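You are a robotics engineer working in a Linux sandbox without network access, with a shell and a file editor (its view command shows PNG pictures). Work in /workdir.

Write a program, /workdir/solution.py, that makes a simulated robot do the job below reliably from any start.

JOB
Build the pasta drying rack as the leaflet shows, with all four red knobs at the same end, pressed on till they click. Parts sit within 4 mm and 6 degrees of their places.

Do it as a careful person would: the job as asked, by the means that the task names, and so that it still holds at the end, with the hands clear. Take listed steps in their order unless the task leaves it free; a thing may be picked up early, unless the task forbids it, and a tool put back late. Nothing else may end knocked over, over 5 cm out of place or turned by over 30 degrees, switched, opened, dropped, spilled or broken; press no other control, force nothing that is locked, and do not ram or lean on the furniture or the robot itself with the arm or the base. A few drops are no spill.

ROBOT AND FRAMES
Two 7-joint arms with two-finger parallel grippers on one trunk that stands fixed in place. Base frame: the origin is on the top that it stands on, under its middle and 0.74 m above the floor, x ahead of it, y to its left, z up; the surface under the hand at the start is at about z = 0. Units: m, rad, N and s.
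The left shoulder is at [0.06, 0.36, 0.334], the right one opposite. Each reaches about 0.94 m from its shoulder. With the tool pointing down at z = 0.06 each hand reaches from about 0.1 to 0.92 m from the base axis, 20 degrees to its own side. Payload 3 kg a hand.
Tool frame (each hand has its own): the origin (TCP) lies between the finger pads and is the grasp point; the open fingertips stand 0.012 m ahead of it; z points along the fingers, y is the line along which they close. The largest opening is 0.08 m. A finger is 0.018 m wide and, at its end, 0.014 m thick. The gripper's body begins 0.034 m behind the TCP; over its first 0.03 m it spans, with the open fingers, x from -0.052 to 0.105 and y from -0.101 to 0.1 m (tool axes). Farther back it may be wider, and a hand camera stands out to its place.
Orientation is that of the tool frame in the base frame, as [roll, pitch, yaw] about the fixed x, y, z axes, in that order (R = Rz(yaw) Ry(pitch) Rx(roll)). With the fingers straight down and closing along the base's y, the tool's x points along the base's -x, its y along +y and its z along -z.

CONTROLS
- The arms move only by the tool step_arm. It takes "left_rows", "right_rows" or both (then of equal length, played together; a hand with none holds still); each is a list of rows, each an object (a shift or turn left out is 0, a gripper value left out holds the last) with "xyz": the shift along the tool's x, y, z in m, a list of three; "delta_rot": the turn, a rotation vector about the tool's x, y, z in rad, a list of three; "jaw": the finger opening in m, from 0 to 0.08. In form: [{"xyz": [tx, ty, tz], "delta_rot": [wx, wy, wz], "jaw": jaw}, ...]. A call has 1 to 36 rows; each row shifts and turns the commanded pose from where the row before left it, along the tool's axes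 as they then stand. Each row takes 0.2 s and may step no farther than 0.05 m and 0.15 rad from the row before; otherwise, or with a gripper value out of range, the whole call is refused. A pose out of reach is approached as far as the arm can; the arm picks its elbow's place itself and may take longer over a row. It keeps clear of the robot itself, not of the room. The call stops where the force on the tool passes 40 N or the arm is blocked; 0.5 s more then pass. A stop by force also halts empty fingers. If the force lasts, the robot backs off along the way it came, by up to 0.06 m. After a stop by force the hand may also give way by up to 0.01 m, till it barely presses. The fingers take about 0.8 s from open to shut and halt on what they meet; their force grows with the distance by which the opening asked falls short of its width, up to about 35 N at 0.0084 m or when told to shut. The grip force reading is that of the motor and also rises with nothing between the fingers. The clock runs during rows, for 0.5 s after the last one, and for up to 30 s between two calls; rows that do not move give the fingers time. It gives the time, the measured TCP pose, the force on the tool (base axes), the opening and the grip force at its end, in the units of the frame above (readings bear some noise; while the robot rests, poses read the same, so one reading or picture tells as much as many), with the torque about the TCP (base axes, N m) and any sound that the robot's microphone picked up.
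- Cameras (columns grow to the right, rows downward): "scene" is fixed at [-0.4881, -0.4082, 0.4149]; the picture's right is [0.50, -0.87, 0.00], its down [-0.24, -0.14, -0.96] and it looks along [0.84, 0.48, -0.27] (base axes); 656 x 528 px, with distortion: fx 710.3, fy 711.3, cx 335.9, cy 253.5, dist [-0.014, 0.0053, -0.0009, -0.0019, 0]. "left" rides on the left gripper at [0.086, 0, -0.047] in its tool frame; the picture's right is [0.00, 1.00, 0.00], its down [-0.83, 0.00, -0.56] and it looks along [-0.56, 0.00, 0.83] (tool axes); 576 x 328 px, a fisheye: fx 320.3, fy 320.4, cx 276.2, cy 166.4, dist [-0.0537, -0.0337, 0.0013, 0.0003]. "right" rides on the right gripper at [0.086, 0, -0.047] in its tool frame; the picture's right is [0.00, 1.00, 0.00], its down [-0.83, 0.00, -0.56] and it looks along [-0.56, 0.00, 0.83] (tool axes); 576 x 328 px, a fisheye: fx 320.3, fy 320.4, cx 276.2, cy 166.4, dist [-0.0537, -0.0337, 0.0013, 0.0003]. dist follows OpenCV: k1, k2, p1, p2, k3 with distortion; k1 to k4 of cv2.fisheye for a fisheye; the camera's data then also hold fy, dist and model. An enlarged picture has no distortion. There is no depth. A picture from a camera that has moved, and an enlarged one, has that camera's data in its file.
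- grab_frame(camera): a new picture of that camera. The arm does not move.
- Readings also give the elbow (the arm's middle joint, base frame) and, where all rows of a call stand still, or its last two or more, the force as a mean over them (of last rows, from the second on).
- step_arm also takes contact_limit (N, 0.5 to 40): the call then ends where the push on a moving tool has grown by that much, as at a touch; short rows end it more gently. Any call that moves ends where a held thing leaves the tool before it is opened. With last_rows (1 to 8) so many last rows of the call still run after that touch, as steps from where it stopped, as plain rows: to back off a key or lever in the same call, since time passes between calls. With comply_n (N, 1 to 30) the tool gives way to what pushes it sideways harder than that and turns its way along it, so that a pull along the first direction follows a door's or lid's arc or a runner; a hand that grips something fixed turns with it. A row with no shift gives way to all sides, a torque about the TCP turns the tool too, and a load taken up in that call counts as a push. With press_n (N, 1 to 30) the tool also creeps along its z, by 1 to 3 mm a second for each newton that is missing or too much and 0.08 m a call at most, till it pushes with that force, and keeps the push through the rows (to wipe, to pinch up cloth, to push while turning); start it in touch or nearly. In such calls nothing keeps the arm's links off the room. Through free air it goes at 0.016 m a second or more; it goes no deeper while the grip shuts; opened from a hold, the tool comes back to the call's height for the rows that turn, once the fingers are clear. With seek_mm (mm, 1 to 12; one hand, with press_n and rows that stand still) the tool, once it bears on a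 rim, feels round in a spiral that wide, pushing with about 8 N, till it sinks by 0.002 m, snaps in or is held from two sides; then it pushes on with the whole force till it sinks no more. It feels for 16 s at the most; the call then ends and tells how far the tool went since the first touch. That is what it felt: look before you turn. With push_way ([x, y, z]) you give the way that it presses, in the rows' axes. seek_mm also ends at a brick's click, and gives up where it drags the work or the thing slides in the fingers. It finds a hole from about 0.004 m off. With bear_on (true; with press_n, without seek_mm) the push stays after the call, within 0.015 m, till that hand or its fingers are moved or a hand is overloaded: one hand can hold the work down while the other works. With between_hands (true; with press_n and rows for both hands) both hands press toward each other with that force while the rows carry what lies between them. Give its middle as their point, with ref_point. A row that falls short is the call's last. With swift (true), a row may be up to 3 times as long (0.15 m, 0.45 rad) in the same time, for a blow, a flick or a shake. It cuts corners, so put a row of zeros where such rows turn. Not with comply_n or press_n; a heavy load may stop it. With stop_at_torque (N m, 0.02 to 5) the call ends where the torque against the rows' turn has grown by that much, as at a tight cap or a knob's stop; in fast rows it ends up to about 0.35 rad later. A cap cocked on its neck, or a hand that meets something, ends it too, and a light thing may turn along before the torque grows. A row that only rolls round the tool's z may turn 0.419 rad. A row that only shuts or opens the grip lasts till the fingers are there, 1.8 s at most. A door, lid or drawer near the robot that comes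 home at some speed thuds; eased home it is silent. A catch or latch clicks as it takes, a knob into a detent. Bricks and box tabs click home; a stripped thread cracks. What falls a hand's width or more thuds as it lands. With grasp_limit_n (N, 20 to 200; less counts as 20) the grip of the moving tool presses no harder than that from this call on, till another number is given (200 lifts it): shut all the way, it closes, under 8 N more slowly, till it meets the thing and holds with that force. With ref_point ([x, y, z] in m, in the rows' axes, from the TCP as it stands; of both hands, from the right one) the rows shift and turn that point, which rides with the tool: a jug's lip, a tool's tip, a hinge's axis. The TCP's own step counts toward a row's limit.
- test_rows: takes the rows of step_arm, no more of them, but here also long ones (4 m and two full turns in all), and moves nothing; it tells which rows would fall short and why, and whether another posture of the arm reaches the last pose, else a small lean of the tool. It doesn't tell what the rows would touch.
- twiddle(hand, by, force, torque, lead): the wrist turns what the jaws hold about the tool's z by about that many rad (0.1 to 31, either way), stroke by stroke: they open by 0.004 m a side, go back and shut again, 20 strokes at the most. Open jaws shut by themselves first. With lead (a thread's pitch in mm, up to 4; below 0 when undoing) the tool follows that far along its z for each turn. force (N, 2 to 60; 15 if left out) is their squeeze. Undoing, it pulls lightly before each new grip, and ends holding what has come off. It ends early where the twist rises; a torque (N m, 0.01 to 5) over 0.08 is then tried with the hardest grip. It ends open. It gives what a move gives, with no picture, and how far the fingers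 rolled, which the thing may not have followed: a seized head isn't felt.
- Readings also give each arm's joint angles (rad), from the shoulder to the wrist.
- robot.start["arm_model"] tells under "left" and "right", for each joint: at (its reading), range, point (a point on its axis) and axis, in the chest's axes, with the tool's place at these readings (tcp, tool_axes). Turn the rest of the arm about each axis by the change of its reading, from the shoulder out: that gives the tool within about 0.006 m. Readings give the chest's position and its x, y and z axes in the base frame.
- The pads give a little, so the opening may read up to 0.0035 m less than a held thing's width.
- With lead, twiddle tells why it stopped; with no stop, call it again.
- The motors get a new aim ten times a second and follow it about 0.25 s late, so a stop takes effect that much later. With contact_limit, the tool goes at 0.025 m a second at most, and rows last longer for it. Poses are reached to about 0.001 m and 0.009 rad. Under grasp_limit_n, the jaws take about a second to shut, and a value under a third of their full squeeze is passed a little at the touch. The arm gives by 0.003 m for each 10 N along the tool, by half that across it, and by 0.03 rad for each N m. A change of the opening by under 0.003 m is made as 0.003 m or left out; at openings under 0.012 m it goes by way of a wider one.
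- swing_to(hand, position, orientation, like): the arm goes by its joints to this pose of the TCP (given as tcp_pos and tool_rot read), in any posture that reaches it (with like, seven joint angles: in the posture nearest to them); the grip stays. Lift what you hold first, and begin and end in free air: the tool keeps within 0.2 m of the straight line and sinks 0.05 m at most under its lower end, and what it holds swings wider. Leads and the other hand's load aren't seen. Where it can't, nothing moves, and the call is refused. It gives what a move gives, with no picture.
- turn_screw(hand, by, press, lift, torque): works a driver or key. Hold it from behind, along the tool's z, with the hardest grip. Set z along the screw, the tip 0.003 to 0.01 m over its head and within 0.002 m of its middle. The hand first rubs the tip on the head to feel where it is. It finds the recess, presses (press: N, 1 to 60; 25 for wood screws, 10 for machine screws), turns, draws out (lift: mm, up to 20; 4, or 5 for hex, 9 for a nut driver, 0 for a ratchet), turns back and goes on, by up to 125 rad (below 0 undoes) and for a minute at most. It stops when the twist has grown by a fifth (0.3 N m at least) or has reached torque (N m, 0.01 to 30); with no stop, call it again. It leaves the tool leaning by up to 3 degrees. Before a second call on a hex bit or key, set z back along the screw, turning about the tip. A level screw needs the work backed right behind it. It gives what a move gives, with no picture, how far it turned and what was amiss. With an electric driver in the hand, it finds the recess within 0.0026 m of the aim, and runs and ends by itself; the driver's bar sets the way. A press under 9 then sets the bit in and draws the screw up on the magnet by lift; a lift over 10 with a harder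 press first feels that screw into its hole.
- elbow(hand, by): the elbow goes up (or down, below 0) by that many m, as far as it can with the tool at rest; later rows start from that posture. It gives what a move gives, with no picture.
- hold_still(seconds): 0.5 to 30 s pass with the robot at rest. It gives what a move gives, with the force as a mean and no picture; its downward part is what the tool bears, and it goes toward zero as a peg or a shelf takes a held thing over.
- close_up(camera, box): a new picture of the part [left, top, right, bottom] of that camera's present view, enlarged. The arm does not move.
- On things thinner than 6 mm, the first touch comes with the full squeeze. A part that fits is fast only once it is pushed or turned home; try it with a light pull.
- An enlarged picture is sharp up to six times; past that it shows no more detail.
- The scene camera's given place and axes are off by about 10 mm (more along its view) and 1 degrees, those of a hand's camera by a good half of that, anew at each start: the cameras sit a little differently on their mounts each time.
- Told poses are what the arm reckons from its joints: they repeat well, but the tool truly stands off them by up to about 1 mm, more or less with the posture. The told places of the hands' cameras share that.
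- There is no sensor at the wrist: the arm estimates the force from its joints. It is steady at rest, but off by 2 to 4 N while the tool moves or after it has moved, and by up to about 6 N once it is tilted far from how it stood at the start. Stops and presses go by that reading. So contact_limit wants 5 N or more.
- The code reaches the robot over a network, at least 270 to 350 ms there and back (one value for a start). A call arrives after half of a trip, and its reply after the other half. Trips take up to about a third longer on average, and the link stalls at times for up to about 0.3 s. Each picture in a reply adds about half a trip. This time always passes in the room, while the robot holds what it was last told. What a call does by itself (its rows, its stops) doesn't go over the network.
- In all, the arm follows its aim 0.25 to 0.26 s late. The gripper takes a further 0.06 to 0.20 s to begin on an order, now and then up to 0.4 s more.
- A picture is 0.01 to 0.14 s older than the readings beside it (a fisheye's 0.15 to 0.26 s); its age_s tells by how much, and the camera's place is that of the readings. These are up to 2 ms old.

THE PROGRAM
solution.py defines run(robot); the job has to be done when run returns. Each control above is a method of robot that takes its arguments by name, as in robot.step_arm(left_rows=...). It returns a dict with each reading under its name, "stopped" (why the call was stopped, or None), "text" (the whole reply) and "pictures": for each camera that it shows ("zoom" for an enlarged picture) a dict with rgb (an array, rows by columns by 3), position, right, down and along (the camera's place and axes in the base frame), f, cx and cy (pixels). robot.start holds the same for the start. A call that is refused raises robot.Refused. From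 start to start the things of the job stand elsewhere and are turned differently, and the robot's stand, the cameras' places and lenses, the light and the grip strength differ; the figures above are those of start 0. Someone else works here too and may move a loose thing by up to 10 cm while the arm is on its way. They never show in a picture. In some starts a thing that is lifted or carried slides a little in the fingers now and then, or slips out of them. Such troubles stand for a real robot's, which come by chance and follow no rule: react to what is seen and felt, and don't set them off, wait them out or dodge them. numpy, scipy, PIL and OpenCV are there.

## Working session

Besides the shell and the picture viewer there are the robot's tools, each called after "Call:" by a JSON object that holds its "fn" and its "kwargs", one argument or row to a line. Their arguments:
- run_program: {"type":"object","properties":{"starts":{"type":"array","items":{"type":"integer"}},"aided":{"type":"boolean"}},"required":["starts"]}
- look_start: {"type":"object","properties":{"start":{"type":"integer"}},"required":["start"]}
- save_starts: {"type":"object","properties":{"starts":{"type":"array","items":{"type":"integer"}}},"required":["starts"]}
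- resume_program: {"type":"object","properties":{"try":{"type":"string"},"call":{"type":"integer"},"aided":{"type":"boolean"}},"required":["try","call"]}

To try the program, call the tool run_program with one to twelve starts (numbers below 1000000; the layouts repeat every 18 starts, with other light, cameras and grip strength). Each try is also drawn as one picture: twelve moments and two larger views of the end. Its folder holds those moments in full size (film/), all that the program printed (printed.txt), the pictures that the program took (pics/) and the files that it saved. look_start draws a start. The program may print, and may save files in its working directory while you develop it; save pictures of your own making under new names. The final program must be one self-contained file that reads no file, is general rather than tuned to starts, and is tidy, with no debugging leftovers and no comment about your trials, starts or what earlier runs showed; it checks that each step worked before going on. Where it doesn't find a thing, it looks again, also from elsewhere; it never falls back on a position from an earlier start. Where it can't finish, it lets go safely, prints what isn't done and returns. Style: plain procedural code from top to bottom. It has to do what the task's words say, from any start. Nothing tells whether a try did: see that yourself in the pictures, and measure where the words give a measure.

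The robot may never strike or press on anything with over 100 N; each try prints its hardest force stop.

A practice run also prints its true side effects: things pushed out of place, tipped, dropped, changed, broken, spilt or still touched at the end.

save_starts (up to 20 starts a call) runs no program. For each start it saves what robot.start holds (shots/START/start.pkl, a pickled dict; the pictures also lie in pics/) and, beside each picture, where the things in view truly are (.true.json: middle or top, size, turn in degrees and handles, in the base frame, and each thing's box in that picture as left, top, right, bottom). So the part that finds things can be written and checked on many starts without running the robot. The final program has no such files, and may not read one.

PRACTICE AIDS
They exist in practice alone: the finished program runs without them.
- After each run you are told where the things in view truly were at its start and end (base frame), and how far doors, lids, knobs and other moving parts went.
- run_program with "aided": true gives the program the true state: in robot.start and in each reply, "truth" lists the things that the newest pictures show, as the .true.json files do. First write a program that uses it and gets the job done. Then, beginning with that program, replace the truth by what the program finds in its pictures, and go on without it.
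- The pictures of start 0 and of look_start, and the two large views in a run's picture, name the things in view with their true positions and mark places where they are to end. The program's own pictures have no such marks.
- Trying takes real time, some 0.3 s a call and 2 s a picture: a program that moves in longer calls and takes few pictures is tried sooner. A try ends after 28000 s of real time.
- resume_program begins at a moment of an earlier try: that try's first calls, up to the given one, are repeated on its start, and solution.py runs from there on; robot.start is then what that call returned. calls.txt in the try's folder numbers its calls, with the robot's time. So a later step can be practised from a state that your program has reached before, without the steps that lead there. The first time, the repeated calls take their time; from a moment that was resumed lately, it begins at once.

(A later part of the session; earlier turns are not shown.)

View /workdir/tmp/ov0.png

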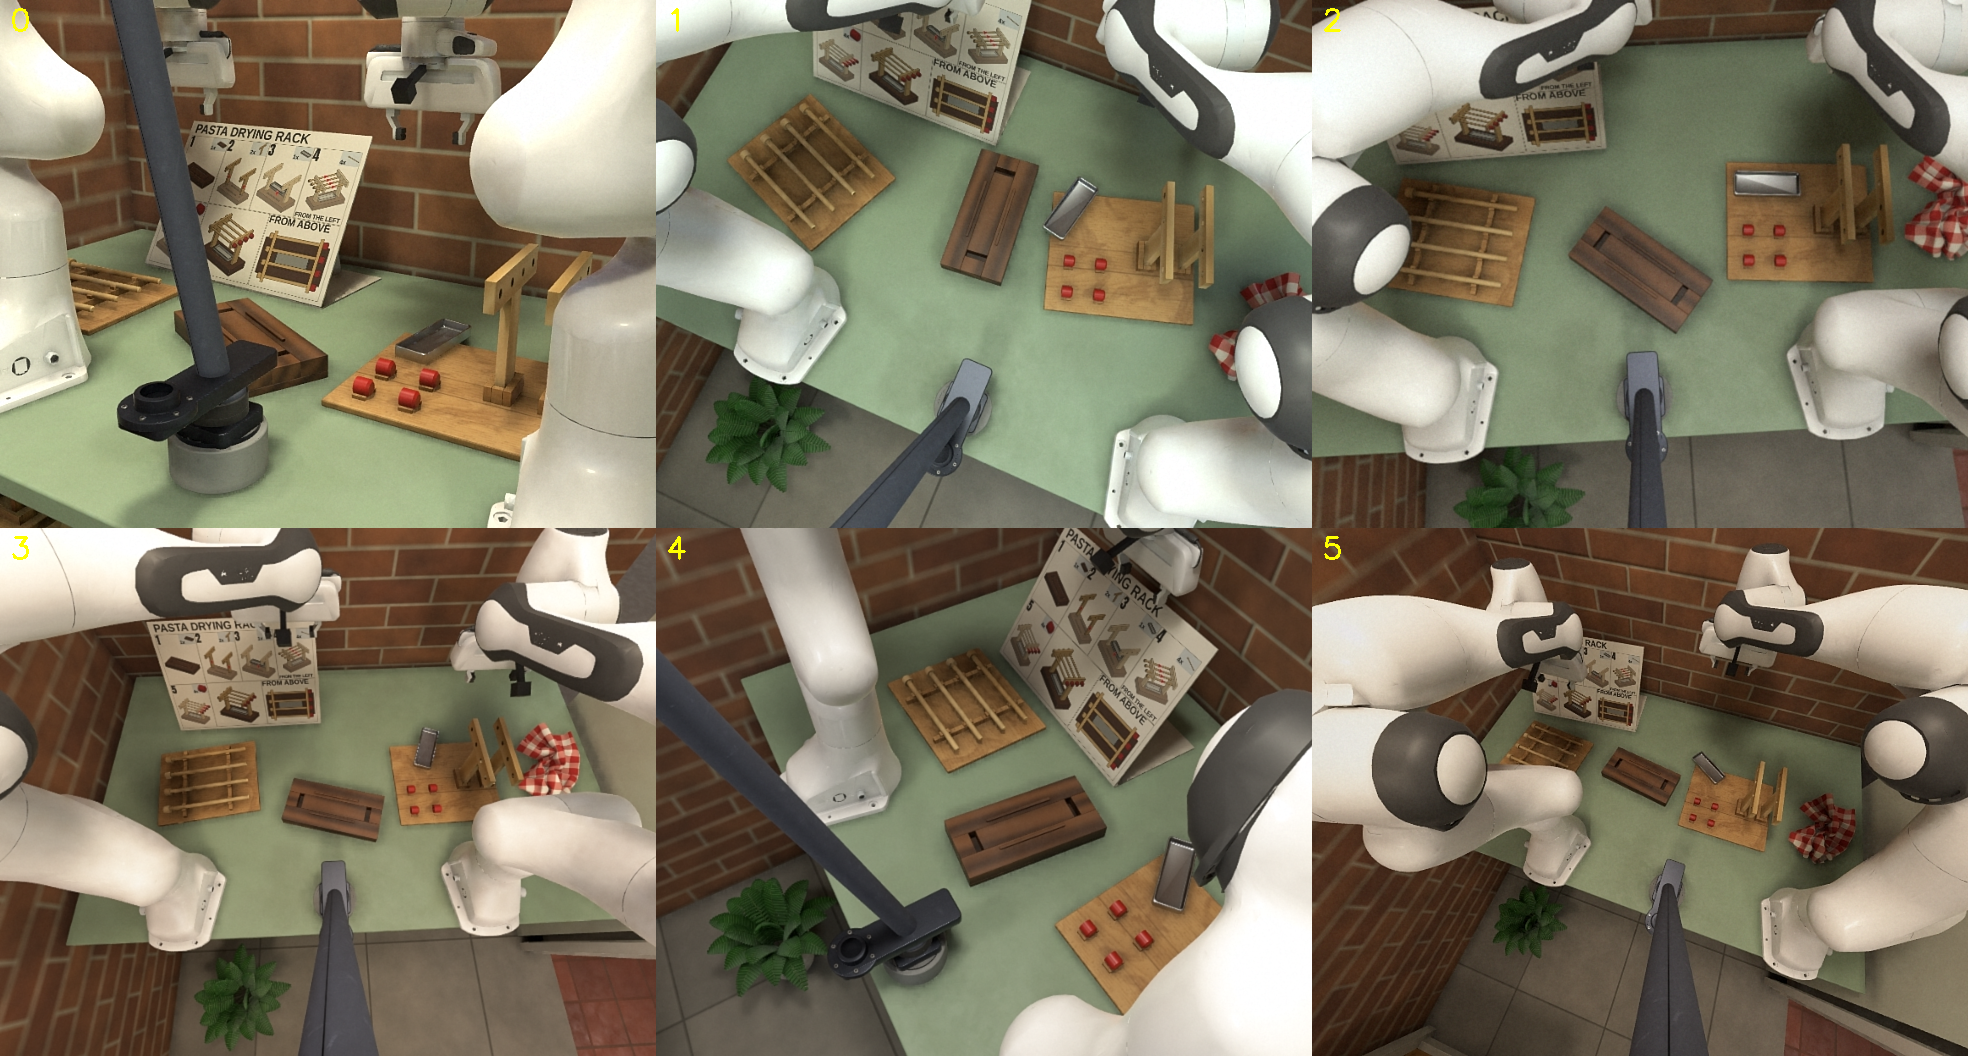

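View /workdir/tmp/ov1.png

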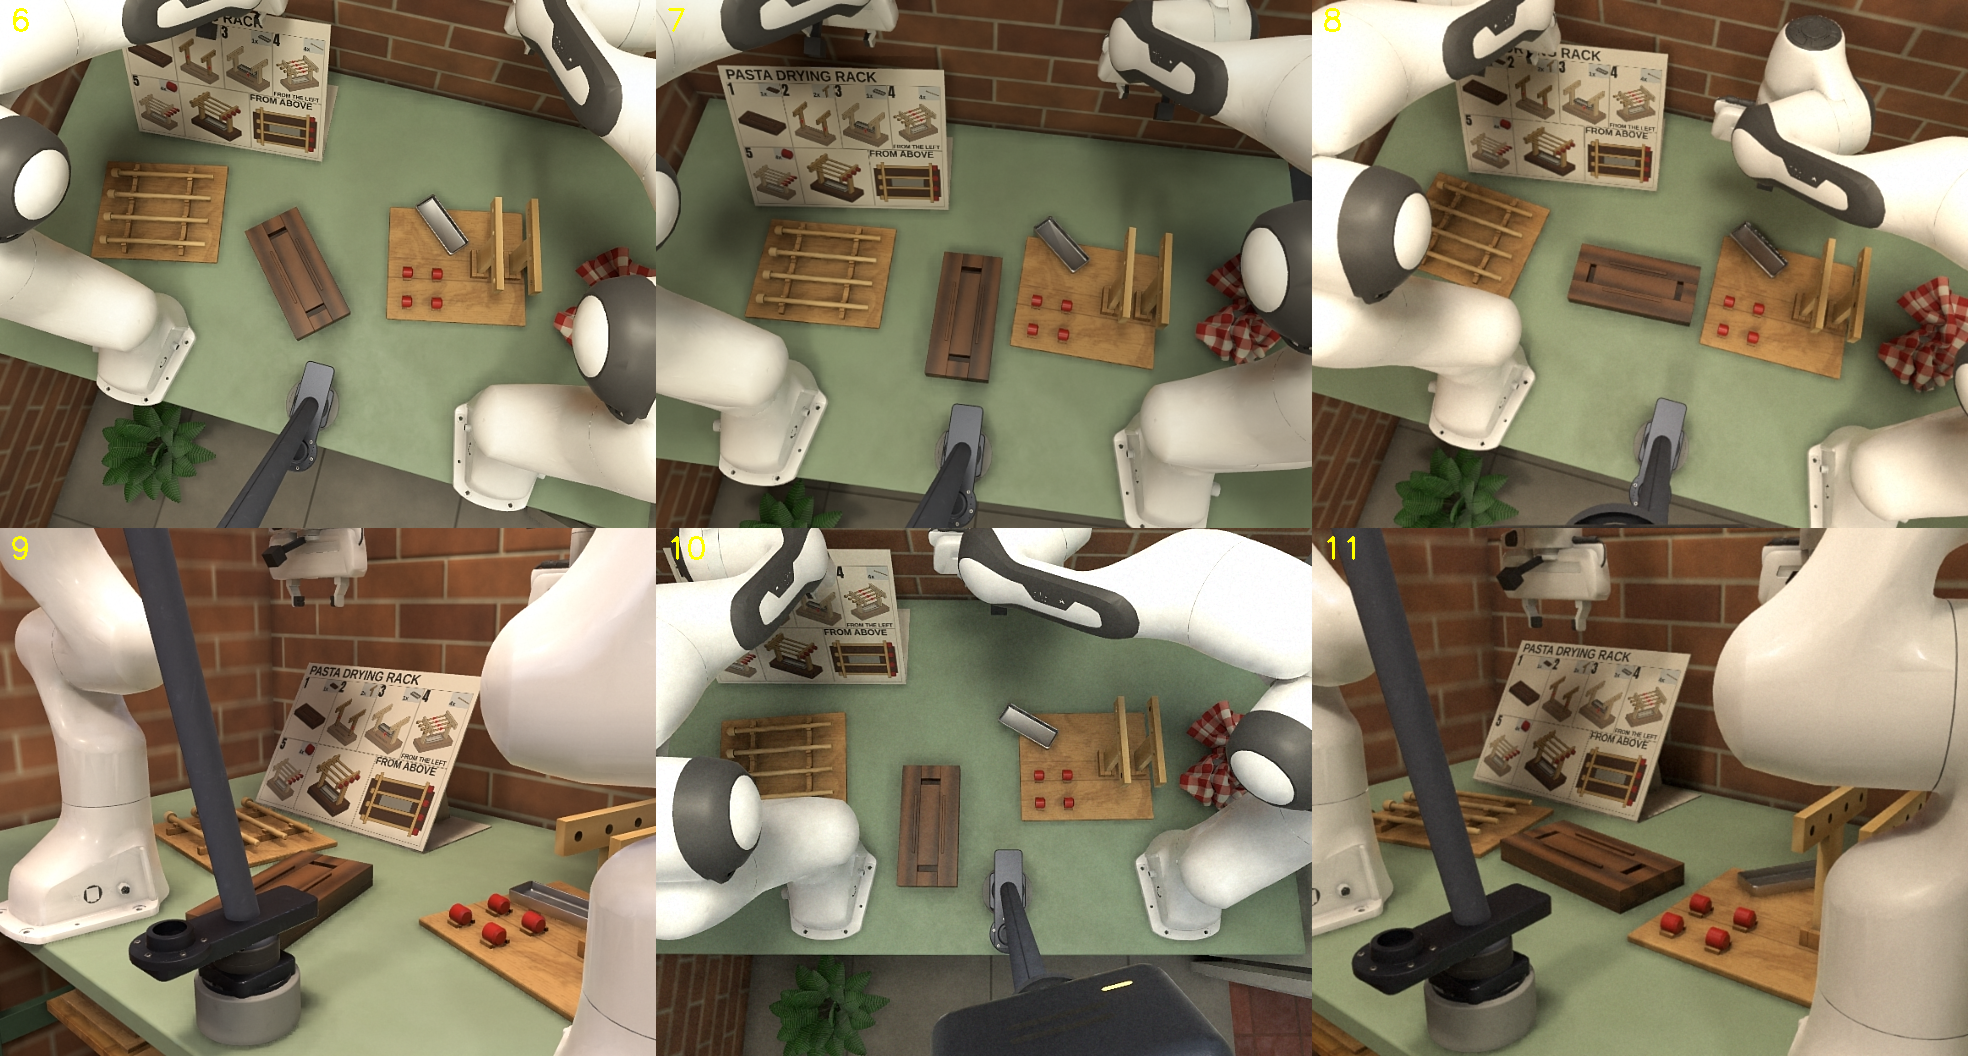

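View /workdir/tmp/ov2.png

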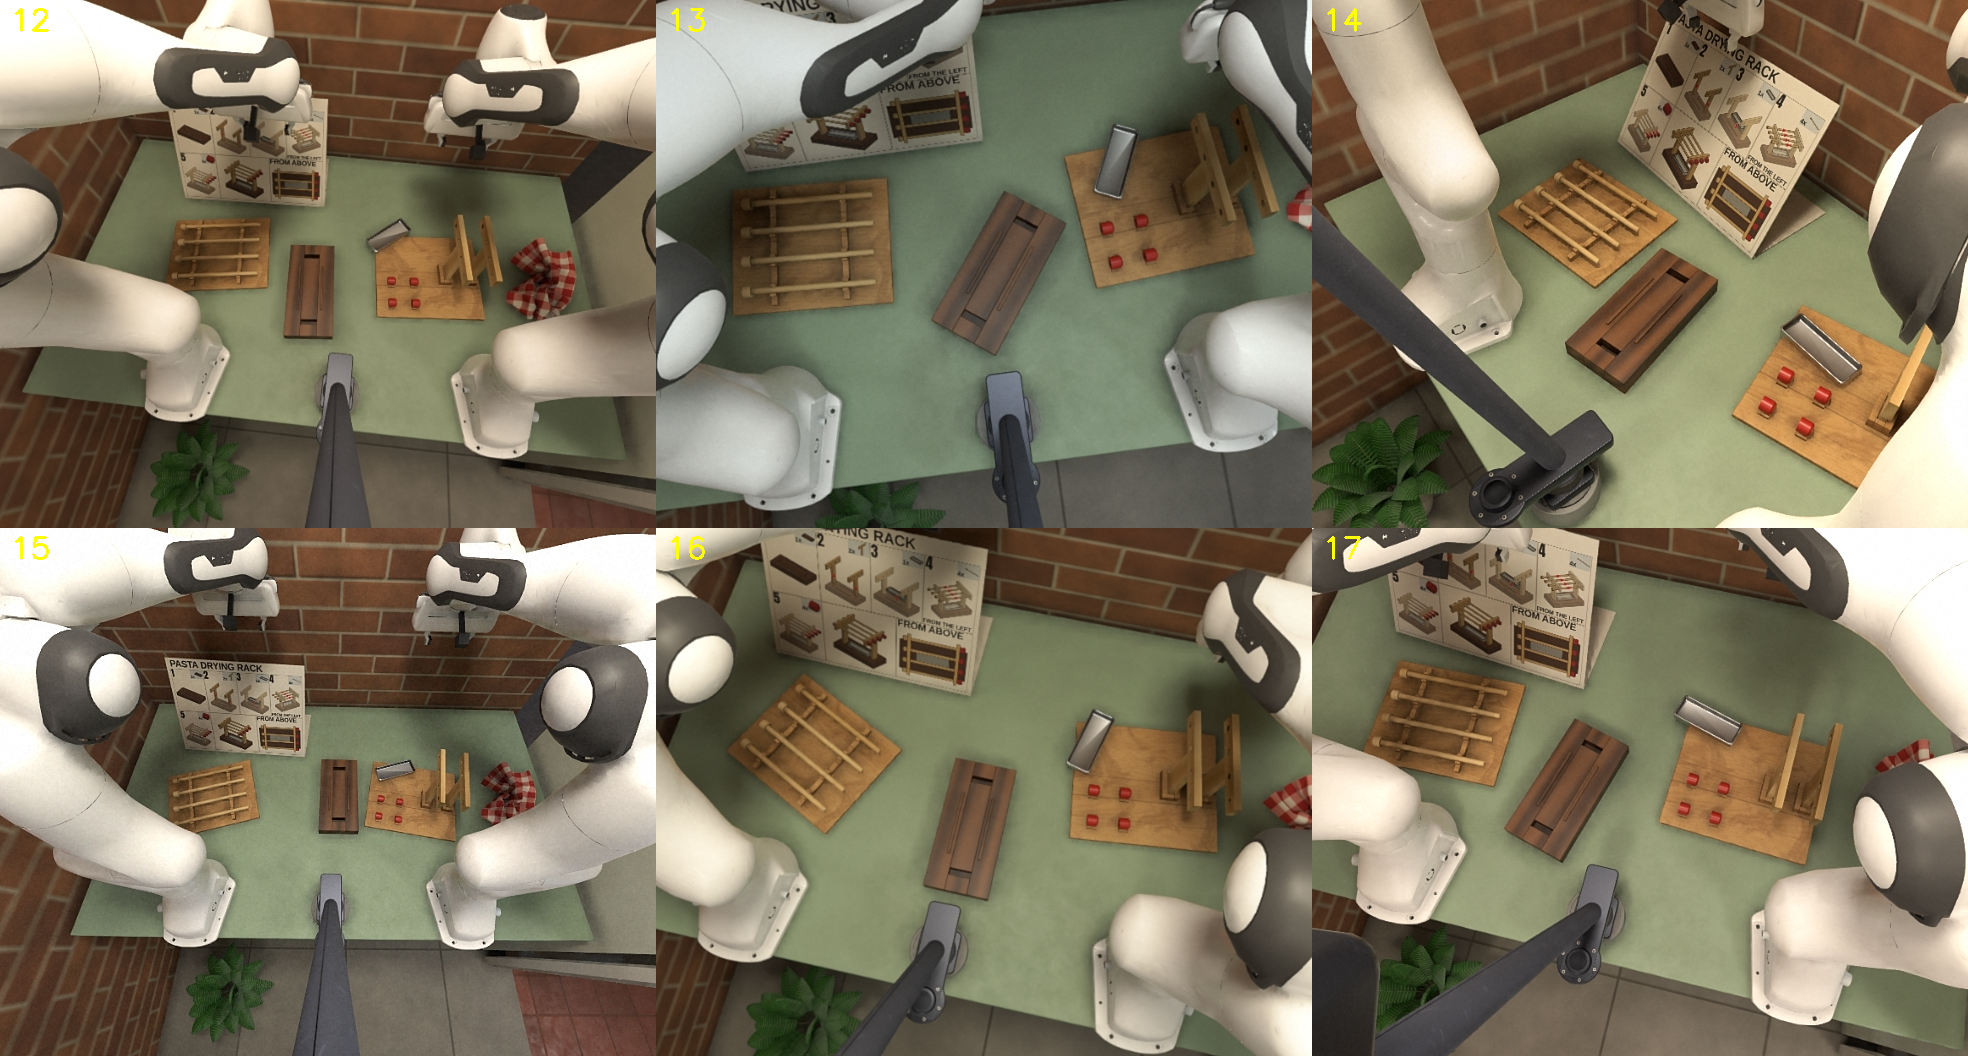

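```bash
cd /workdir; cat > solution.py <<'E'
import numpy as np
def run(robot):
    for box in ([150,115,380,310],[180,130,290,220],[250,135,370,230],[160,200,270,290],[245,205,355,305],[470,235,600,415],[335,345,455,425],[385,305,480,375],[200,285,340,400],[60,245,190,345]):
        r=robot.close_up(camera='scene',box=box)
        print(r['text'][:300], {k:v for k,v in r['pictures']['zoom'].items() if k!='rgb'}, r['pictures']['zoom']['rgb'].shape)
E
```

```text
(no output)
```

Call:
{"fn": "run_program", "kwargs": {
  "starts": [0]
}}

```text
start 0: the program ran to its end; ended at 5 s after 10 calls; force stops 0; side effects: none; picture: runs/003_start0/film.png
truly, at the start (base frame, m): pasta rack base middle [0.238, 0.144, 0.019], turned 61.0 degrees; flour tray middle [0.372, -0.082, 0.018], turned 171.0 degrees; rack upright middle [0.278, -0.21, 0.094], turned -90.0 degrees; rack upright middle [0.278, -0.275, 0.094], turned -90.0 degrees; drying rod middle [0.196, 0.512, 0.027], turned -178.0 degrees; drying rod middle [0.246, 0.514, 0.027], turned -178.0 degrees; drying rod middle [0.297, 0.515, 0.027], turned -178.0 degrees; drying rod middle [0.346, 0.517, 0.027], turned 2.0 degrees; rod knob middle [0.193, -0.065, 0.021], turned 0.0 degrees; rod knob middle [0.193, -0.125, 0.021], turned 0.0 degrees; rod knob middle [0.253, -0.065, 0.021], turned 0.0 degrees; rod knob middle [0.253, -0.125, 0.021], turned 0.0 degrees; pasta rack leaflet middle [0.547, 0.342, 0.133], turned -95.0 degrees; rod board middle [0.271, 0.514, 0.014], turned -88.0 degrees; upright board middle [0.278, -0.165, 0.015], turned -90.0 degrees
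truly, at the end (base frame, m): pasta rack base middle [0.238, 0.144, 0.019], turned 61.0 degrees; flour tray middle [0.372, -0.082, 0.018], turned 171.0 degrees; rack upright middle [0.278, -0.21, 0.094], turned -90.0 degrees; rack upright middle [0.278, -0.275, 0.094], turned -90.0 degrees; drying rod middle [0.196, 0.512, 0.027], turned -178.0 degrees; drying rod middle [0.246, 0.514, 0.027], turned -178.0 degrees; drying rod middle [0.297, 0.515, 0.027], turned -178.0 degrees; drying rod middle [0.346, 0.517, 0.027], turned 2.0 degrees; rod knob middle [0.193, -0.065, 0.021], turned 0.0 degrees; rod knob middle [0.193, -0.125, 0.021], turned 0.0 degrees; rod knob middle [0.253, -0.065, 0.021], turned 0.0 degrees; rod knob middle [0.253, -0.125, 0.021], turned 0.0 degrees; pasta rack leaflet middle [0.547, 0.342, 0.133], turned -95.0 degrees; rod board middle [0.271, 0.514, 0.014], turned -88.0 degrees; upright board middle [0.278, -0.165, 0.015], turned -90.0 degrees
along': array([ 0.8354,  0.4765, -0.274 ]), 'f': 4168.3, 'cx': 919.6, 'cy': 723.4, 'age_s': 0.116} (527, 656, 3)
5.46 times; it has an f, cx and cy of its own {'position': array([-0.4881, -0.4082,  0.4149]), 'right': array([ 0.4954, -0.8686,  0.    ]), 'down': array([-0.238 , -0.1358, -0.9617]), 'along': array([ 0.8354,  0.4765, -0.274 ]), 'f': 3880.4, 'cx': 469.2, 'cy': 651.0, 'age_s': 0.101} (527, 656, 3)
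5.87 times; it has an f, cx and cy of its own {'position': array([-0.4881, -0.4082,  0.4149]), 'right': array([ 0.4954, -0.8686,  0.    ]), 'down': array([-0.238 , -0.1358, -0.9617]), 'along': array([ 0.8354,  0.4765, -0.274 ]), 'f': 4168.3, 'cx': 1037.0, 'cy': 313.3, 'age_s': 0.126} (527, 656, 3)
5.28 times; it has an f, cx and cy of its own {'position': array([-0.4881, -0.4082,  0.4149]), 'right': array([ 0.4954, -0.8686,  0.    ]), 'down': array([-0.238 , -0.1358, -0.9617]), 'along': array([ 0.8354,  0.4765, -0.274 ]), 'f': 3751.4, 'cx': 517.4, 'cy': 255.5, 'age_s': 0.114} (527, 656, 3)
2.92 times; it has an f, cx and cy of its own {'position': array([-0.4881, -0.4082,  0.4149]), 'right': array([ 0.4954, -0.8686,  0.    ]), 'down': array([-0.238 , -0.1358, -0.9617]), 'along': array([ 0.8354,  0.4765, -0.274 ]), 'f': 2074.4, 'cx': -255.9, 'cy': 53.8, 'age_s': 0.126} (527, 656, 3)
5.45 times; it has an f, cx and cy of its own {'position': array([-0.4881, -0.4082,  0.4149]), 'right': array([ 0.4954, -0.8686,  0.    ]), 'down': array([-0.238 , -0.1358, -0.9617]), 'along': array([ 0.8354,  0.4765, -0.274 ]), 'f': 3872.2, 'cx': 4.5, 'cy': -453.5, 'age_s': 0.104} (527, 656, 3)
6.88 times; it has an f, cx and cy of its own {'position': array([-0.4881, -0.4082,  0.4149]), 'right': array([ 0.4954, -0.8686,  0.    ]), 'down': array([-0.238 , -0.1358, -0.9617]), 'along': array([ 0.8354,  0.4765, -0.274 ]), 'f': 4885.9, 'cx': -338.3, 'cy': -331.6, 'age_s': 0.102} (527, 656, 3)
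4.59 times; it has an f, cx and cy of its own {'position': array([-0.4881, -0.4082,  0.4149]), 'right': array([ 0.4954, -0.8686,  0.    ]), 'down': array([-0.238 , -0.1358, -0.9617]), 'along': array([ 0.8354,  0.4765, -0.274 ]), 'f': 3257.3, 'cx': 630.0, 'cy': -144.5, 'age_s': 0.127} (527, 656, 3)
5.04 times; it has an f, cx and cy of its own {'position': array([-0.4881, -0.4082,  0.4149]), 'right': array([ 0.4954, -0.8686,  0.    ]), 'down': array([-0.238 , -0.1358, -0.9617]), 'along': array([ 0.8354,  0.4765, -0.274 ]), 'f': 3580.3, 'cx': 1390.8, 'cy': 54.2, 'age_s': 0.128} (527, 656, 3)
```

```bash
cd /workdir; ls runs/003_start0 runs/003_start0/pics; cat > tmp/mont.py <<'E'
import sys, cv2, numpy as np
out=sys.argv[1]; cols=int(sys.argv[2]); w=int(sys.argv[3]); fs=sys.argv[4:]
ims=[cv2.imread(f) for f in fs]
h=max(int(i.shape[0]*w/i.shape[1]) for i in ims)
T=[]
for f,i in zip(fs,ims):
    r=cv2.resize(i,(w,int(i.shape[0]*w/i.shape[1])),interpolation=cv2.INTER_AREA if w<i.shape[1] else cv2.INTER_CUBIC)
    t=np.zeros((h,w,3),np.uint8); t[:r.shape[0]]=r; cv2.putText(t,f.split('/')[-1][:-4],(4,14),0,0.5,(0,255,255),1); T.append(t)
while len(T)%cols: T.append(np.zeros_like(T[0]))
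cv2.imwrite(out,np.vstack([np.hstack(T[i:i+cols]) for i in range(0,len(T),cols)]))
E
python3 tmp/mont.py tmp/m.png 3 656 $(ls runs/003_start0/pics/*zoom*.png | tail -9)
```

```text
runs/003_start0:
calls.txt
film
film.png
pics
printed.txt
solution.py

runs/003_start0/pics:
000_left.json
000_left.png
000_right.json
000_right.png
000_scene.json
000_scene.png
001_zoom.json
001_zoom.png
002_zoom.json
002_zoom.png
003_zoom.json
003_zoom.png
004_zoom.json
004_zoom.png
005_zoom.json
005_zoom.png
006_zoom.json
006_zoom.png
007_zoom.json
007_zoom.png
008_zoom.json
008_zoom.png
009_zoom.json
009_zoom.png
010_zoom.json
010_zoom.png
```

View /workdir/tmp/m.png

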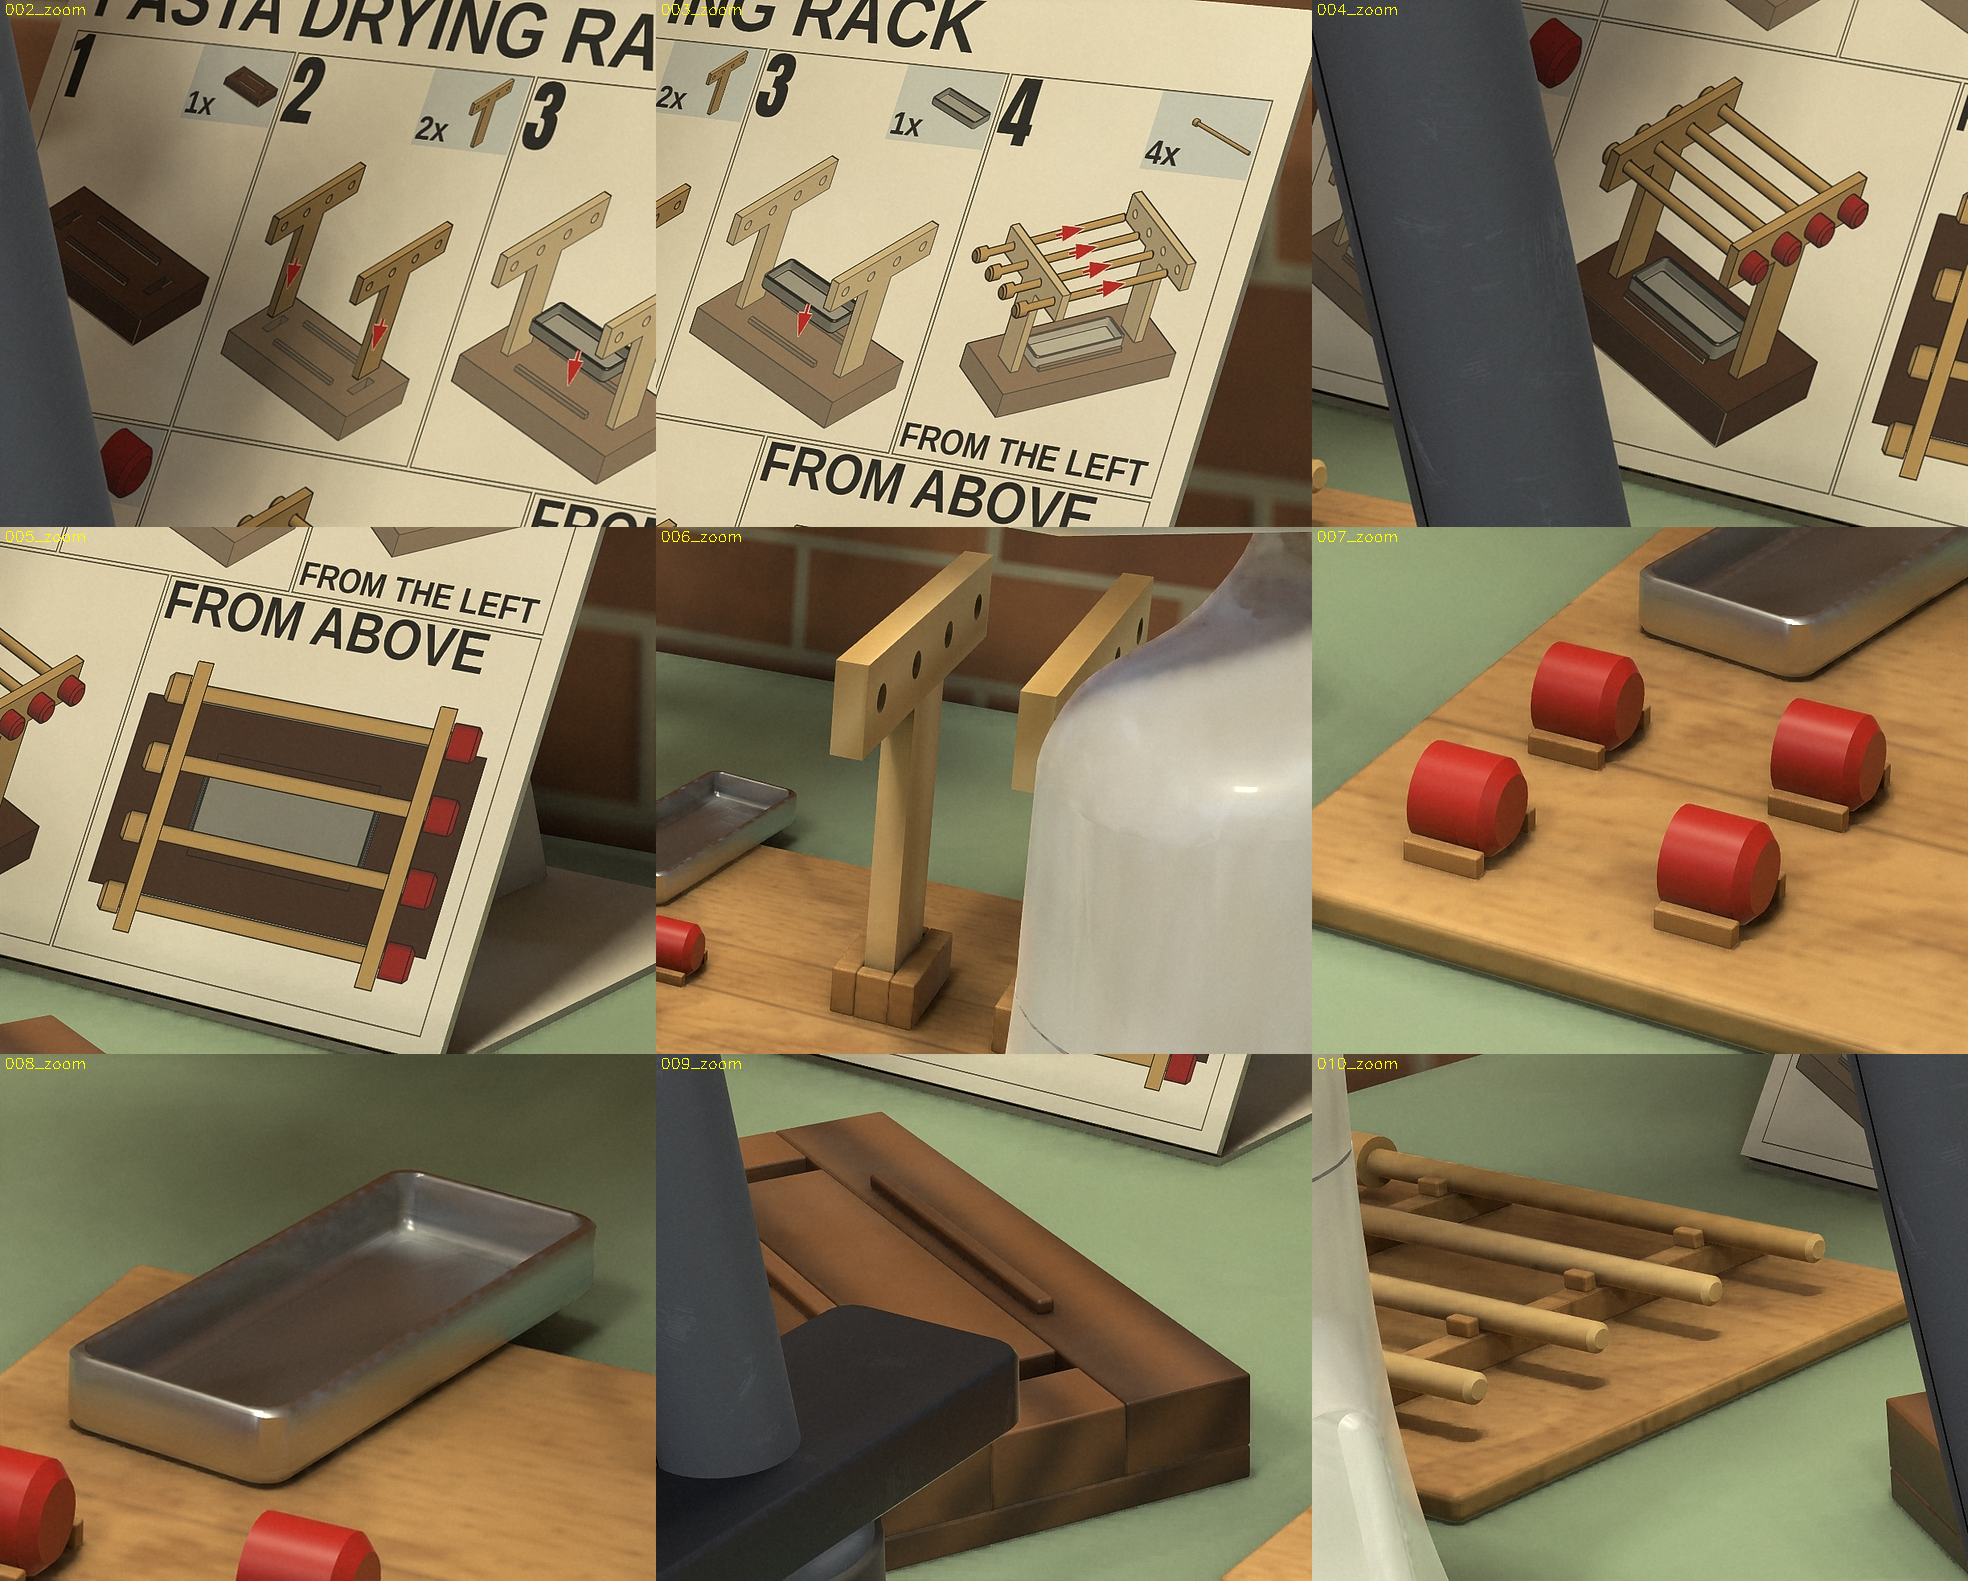

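```bash
cd /workdir; mkdir -p dev; cat > dev/x0.py <<'E'
import numpy as np, pickle, time
from scipy.spatial.transform import Rotation as Rot
S={}
def pose(r,h):
    return np.array(r[h+'_tcp_pos']), Rot.from_euler('xyz',r[h+'_tool_rot']).as_matrix()
def down(h,tilt=0):
    return (Rot.from_euler('z',h,degrees=True)*Rot.from_matrix(np.diag([-1.,1,-1]))*Rot.from_euler('y',tilt,degrees=True)).as_matrix()
def rows(p0,R0,p1,R1,step=0.04,turn=0.13):
    w=Rot.from_matrix(R0.T@R1).as_rotvec()
    n=int(max(1,np.ceil(np.linalg.norm(p1-p0)/step),np.ceil(np.linalg.norm(w)/turn)))
    out=[];R=R0
    for i in range(n):
        out.append({'xyz':(R.T@(p1-p0)/n).tolist(),'delta_rot':(w/n).tolist()}); R=R@Rot.from_rotvec(w/n).as_matrix()
    return out
def go(robot,h,p,R,**k):
    p=np.array(p,float)
    p0,R0=pose(S['r'],h)
    t=time.time()
    r=robot.step_arm(**{h+'_rows':rows(p0,R0,p,R)},**k); S['r']=r
    p1,R1=pose(r,h)
    print(h,'go err mm',np.round((p1-p)*1e3,1),'mrad',np.round(Rot.from_matrix(R1@R.T).as_rotvec()*1e3,1),r['stopped'],list(r['pictures']),r[h+'_wrist_force'],r[h+'_joint angles'],r['time_s'],round(time.time()-t,1))
    return r
def look(robot,h,target,hd,tilt,dist):
    R=down(hd,tilt); a=R@np.array([-0.5635,0,0.826]); c=np.array(target)-a*dist
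    return go(robot,h,c-R@np.array([0.086,0,-0.047]),R)
def run(robot):
    S['r']=robot.start
    print(robot.start.get('truth'))
    r=go(robot,'left',[0.35,0.45,0.4],down(0)); print(r['text'])
    r=go(robot,'right',[0.35,-0.2,0.4],down(0))
    for h,t in (('left',[0.27,0.5,0]),('right',[0.28,-0.15,0])):
        for hd,tilt,d in ((0,34,0.45),(60,15,0.4),(-60,15,0.4),(0,10,0.4),(90,34,0.35),(-90,34,0.35),(0,34,0.4)):
            look(robot,h,t,hd,tilt,d)
            r=robot.grab_frame(camera=h)
        print(r['text'],list(r))
        r=robot.close_up(camera=h,box=[0,0,576,328]); print(r['text'],{k:v for k,v in r['pictures']['zoom'].items() if k!='rgb'},r['pictures']['zoom']['rgb'].shape)
        r=robot.close_up(camera=h,box=[200,100,350,250]); print(r['text'],{k:v for k,v in r['pictures']['zoom'].items() if k!='rgb'},r['pictures']['zoom']['rgb'].shape)
        r=robot.close_up(camera=h,box=[20,230,170,328]); print(r['text'],{k:v for k,v in r['pictures']['zoom'].items() if k!='rgb'},r['pictures']['zoom']['rgb'].shape)
    h='right'
    for i in range(4):
        r=robot.step_arm(right_rows=[{}]); print('zero',r['right_tcp_pos'],r['right_tool_rot'],r['right_wrist_force'])
    for d in [0.0003]*6+[-0.0003]*6:
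        r=robot.step_arm(right_rows=[{'xyz':[0,d,0]}]); print(d,r['right_tcp_pos'],r['right_tool_rot'],r['right_wrist_force'])
    r=robot.hold_still(seconds=2); print(r['text'])
    print(robot.test_rows(right_rows=[{'xyz':[0,0,0.1]},{'xyz':[0.3,0,0]}]))
E
cp dev/x0.py solution.py
```

```text
(no output)
```

Call:
{"fn": "run_program", "kwargs": {
  "starts": [0],
  "aided": true
}}

```text
start 0: the program ran to its end; ended at 77 s after 54 calls; force stops 0; side effects: none; picture: runs/004_start0/film.png
truly, at the start (base frame, m): pasta rack base middle [0.238, 0.144, 0.019], turned 61.0 degrees; flour tray middle [0.372, -0.082, 0.018], turned 171.0 degrees; rack upright middle [0.278, -0.21, 0.094], turned -90.0 degrees; rack upright middle [0.278, -0.275, 0.094], turned -90.0 degrees; drying rod middle [0.196, 0.512, 0.027], turned -178.0 degrees; drying rod middle [0.246, 0.514, 0.027], turned -178.0 degrees; drying rod middle [0.297, 0.515, 0.027], turned -178.0 degrees; drying rod middle [0.346, 0.517, 0.027], turned 2.0 degrees; rod knob middle [0.193, -0.065, 0.021], turned 0.0 degrees; rod knob middle [0.193, -0.125, 0.021], turned 0.0 degrees; rod knob middle [0.253, -0.065, 0.021], turned 0.0 degrees; rod knob middle [0.253, -0.125, 0.021], turned 0.0 degrees; pasta rack leaflet middle [0.547, 0.342, 0.133], turned -95.0 degrees; rod board middle [0.271, 0.514, 0.014], turned -88.0 degrees; upright board middle [0.278, -0.165, 0.015], turned -90.0 degrees
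truly, at the end (base frame, m): pasta rack base middle [0.238, 0.144, 0.019], turned 61.0 degrees; flour tray middle [0.372, -0.082, 0.018], turned 171.0 degrees; rack upright middle [0.278, -0.21, 0.094], turned -90.0 degrees; rack upright middle [0.278, -0.275, 0.094], turned -90.0 degrees; drying rod middle [0.196, 0.512, 0.027], turned -178.0 degrees; drying rod middle [0.246, 0.514, 0.027], turned -178.0 degrees; drying rod middle [0.297, 0.515, 0.027], turned -178.0 degrees; drying rod middle [0.346, 0.517, 0.027], turned 2.0 degrees; rod knob middle [0.193, -0.065, 0.021], turned 0.0 degrees; rod knob middle [0.193, -0.125, 0.021], turned 0.0 degrees; rod knob middle [0.253, -0.065, 0.021], turned 0.0 degrees; rod knob middle [0.253, -0.125, 0.021], turned 0.0 degrees; rod board middle [0.271, 0.514, 0.014], turned -88.0 degrees; upright board middle [0.278, -0.165, 0.015], turned -90.0 degrees; pasta rack leaflet middle [0.547, 0.342, 0.133], turned -95.0 degrees; gingham napkin middle [0.276, -0.468, 0.021], its own corners [[0.241, -0.417, 0.0], [0.187, -0.488, 0.0], [0.387, -0.566, 0.0], [0.347, -0.399, 0.0]], 32% lying open
, 'every row is in reach': '', 'truth': [{'name': 'pasta rack base', 'centre': [0.238, 0.144, 0.019], 'size': [0.25, 0.12, 0.037], 'yaw': 61.0, 'tilt': 0, 'foot_top_z': [0.0, 0.037]}, {'name': 'flour tray', 'centre': [0.372, -0.082, 0.018], 'size': [0.13, 0.05, 0.016], 'yaw': 171.0, 'tilt': 0, 'foot_top_z': [0.01, 0.026]}, {'name': 'rack upright', 'centre': [0.278, -0.21, 0.094], 'size': [0.012, 0.17, 0.168], 'yaw': -90.0, 'tilt': 0, 'foot_top_z': [0.01, 0.178]}, {'name': 'rack upright', 'centre': [0.278, -0.275, 0.094], 'size': [0.012, 0.17, 0.168], 'yaw': -90.0, 'tilt': 0, 'foot_top_z': [0.01, 0.178]}, {'name': 'drying rod', 'centre':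 [0.196, 0.512, 0.027], 'size': [0.019, 0.019, 0.222], 'yaw': -178.0, 'tilt': 90, 'foot_top_z': [0.016, 0.038]}, {'name': 'drying rod', 'centre': [0.246, 0.514, 0.027], 'size': [0.019, 0.019, 0.222], 'yaw': -178.0, 'tilt': 90, 'foot_top_z': [0.016, 0.038]}, {'name': 'drying rod', 'centre': [0.297, 0.515, 0.027], 'size': [0.019, 0.019, 0.222], 'yaw': -178.0, 'tilt': 90, 'foot_top_z': [0.016, 0.038]}, {'name': 'drying rod', 'centre': [0.346, 0.517, 0.027], 'size': [0.019, 0.019, 0.222], 'yaw': 2.0, 'tilt': 90, 'foot_top_z': [0.016, 0.038]}, {'name': 'rod knob', 'centre': [0.193, -0.065, 0.021], 'size': [0.022, 0.022, 0.02], 'yaw': 0.0, 'tilt': 90, 'foot_top_z': [0.007, 0.034]}, {'name': 'rod knob', 'centre': [0.193, -0.125, 0.021], 'size': [0.022, 0.022, 0.02], 'yaw': 0.0, 'tilt': 90, 'foot_top_z': [0.007, 0.034]}, {'name': 'rod knob', 'centre': [0.253, -0.065, 0.021], 'size': [0.022, 0.022, 0.02], 'yaw': 0.0, 'tilt': 90, 'foot_top_z': [0.007, 0.034]}, {'name': 'rod knob', 'centre': [0.253, -0.125, 0.021], 'size': [0.022, 0.022, 0.02], 'yaw': 0.0, 'tilt': 90, 'foot_top_z': [0.007, 0.034]}, {'name': 'rod board', 'centre': [0.271, 0.514, 0.014], 'size': [0.27, 0.22, 0.028], 'yaw': -88.0, 'tilt': 0, 'foot_top_z': [0.0, 0.028]}, {'name': 'upright board', 'centre': [0.278, -0.165, 0.015], 'size': [0.28, 0.24, 0.03], 'yaw': -90.0, 'tilt': 0, 'foot_top_z': [0.0, 0.03]}, {'name': 'pasta rack leaflet', 'centre': [0.547, 0.342, 0.133], 'size': [0.42, 0.193, 0.265], 'yaw': -95.0, 'tilt': 0, 'foot_top_z': [0.0, 0.265]}, {'name': 'gingham napkin', 'centre': [0.276, -0.468, 0.021], 'corners': [[0.397, -0.448, 0.004], [0.221, -0.375, 0.0], [0.187, -0.488, 0.0], [0.387, -0.569, 0.016]], 'top_z': 0.061, 'own_corners': [[0.241, -0.417, 0.0], [0.187, -0.488, 0.0], [0.387, -0.566, 0.0], [0.347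, -0.399, 0.0]], 'lies_open': 0.32}], 'pictures': {}}
```

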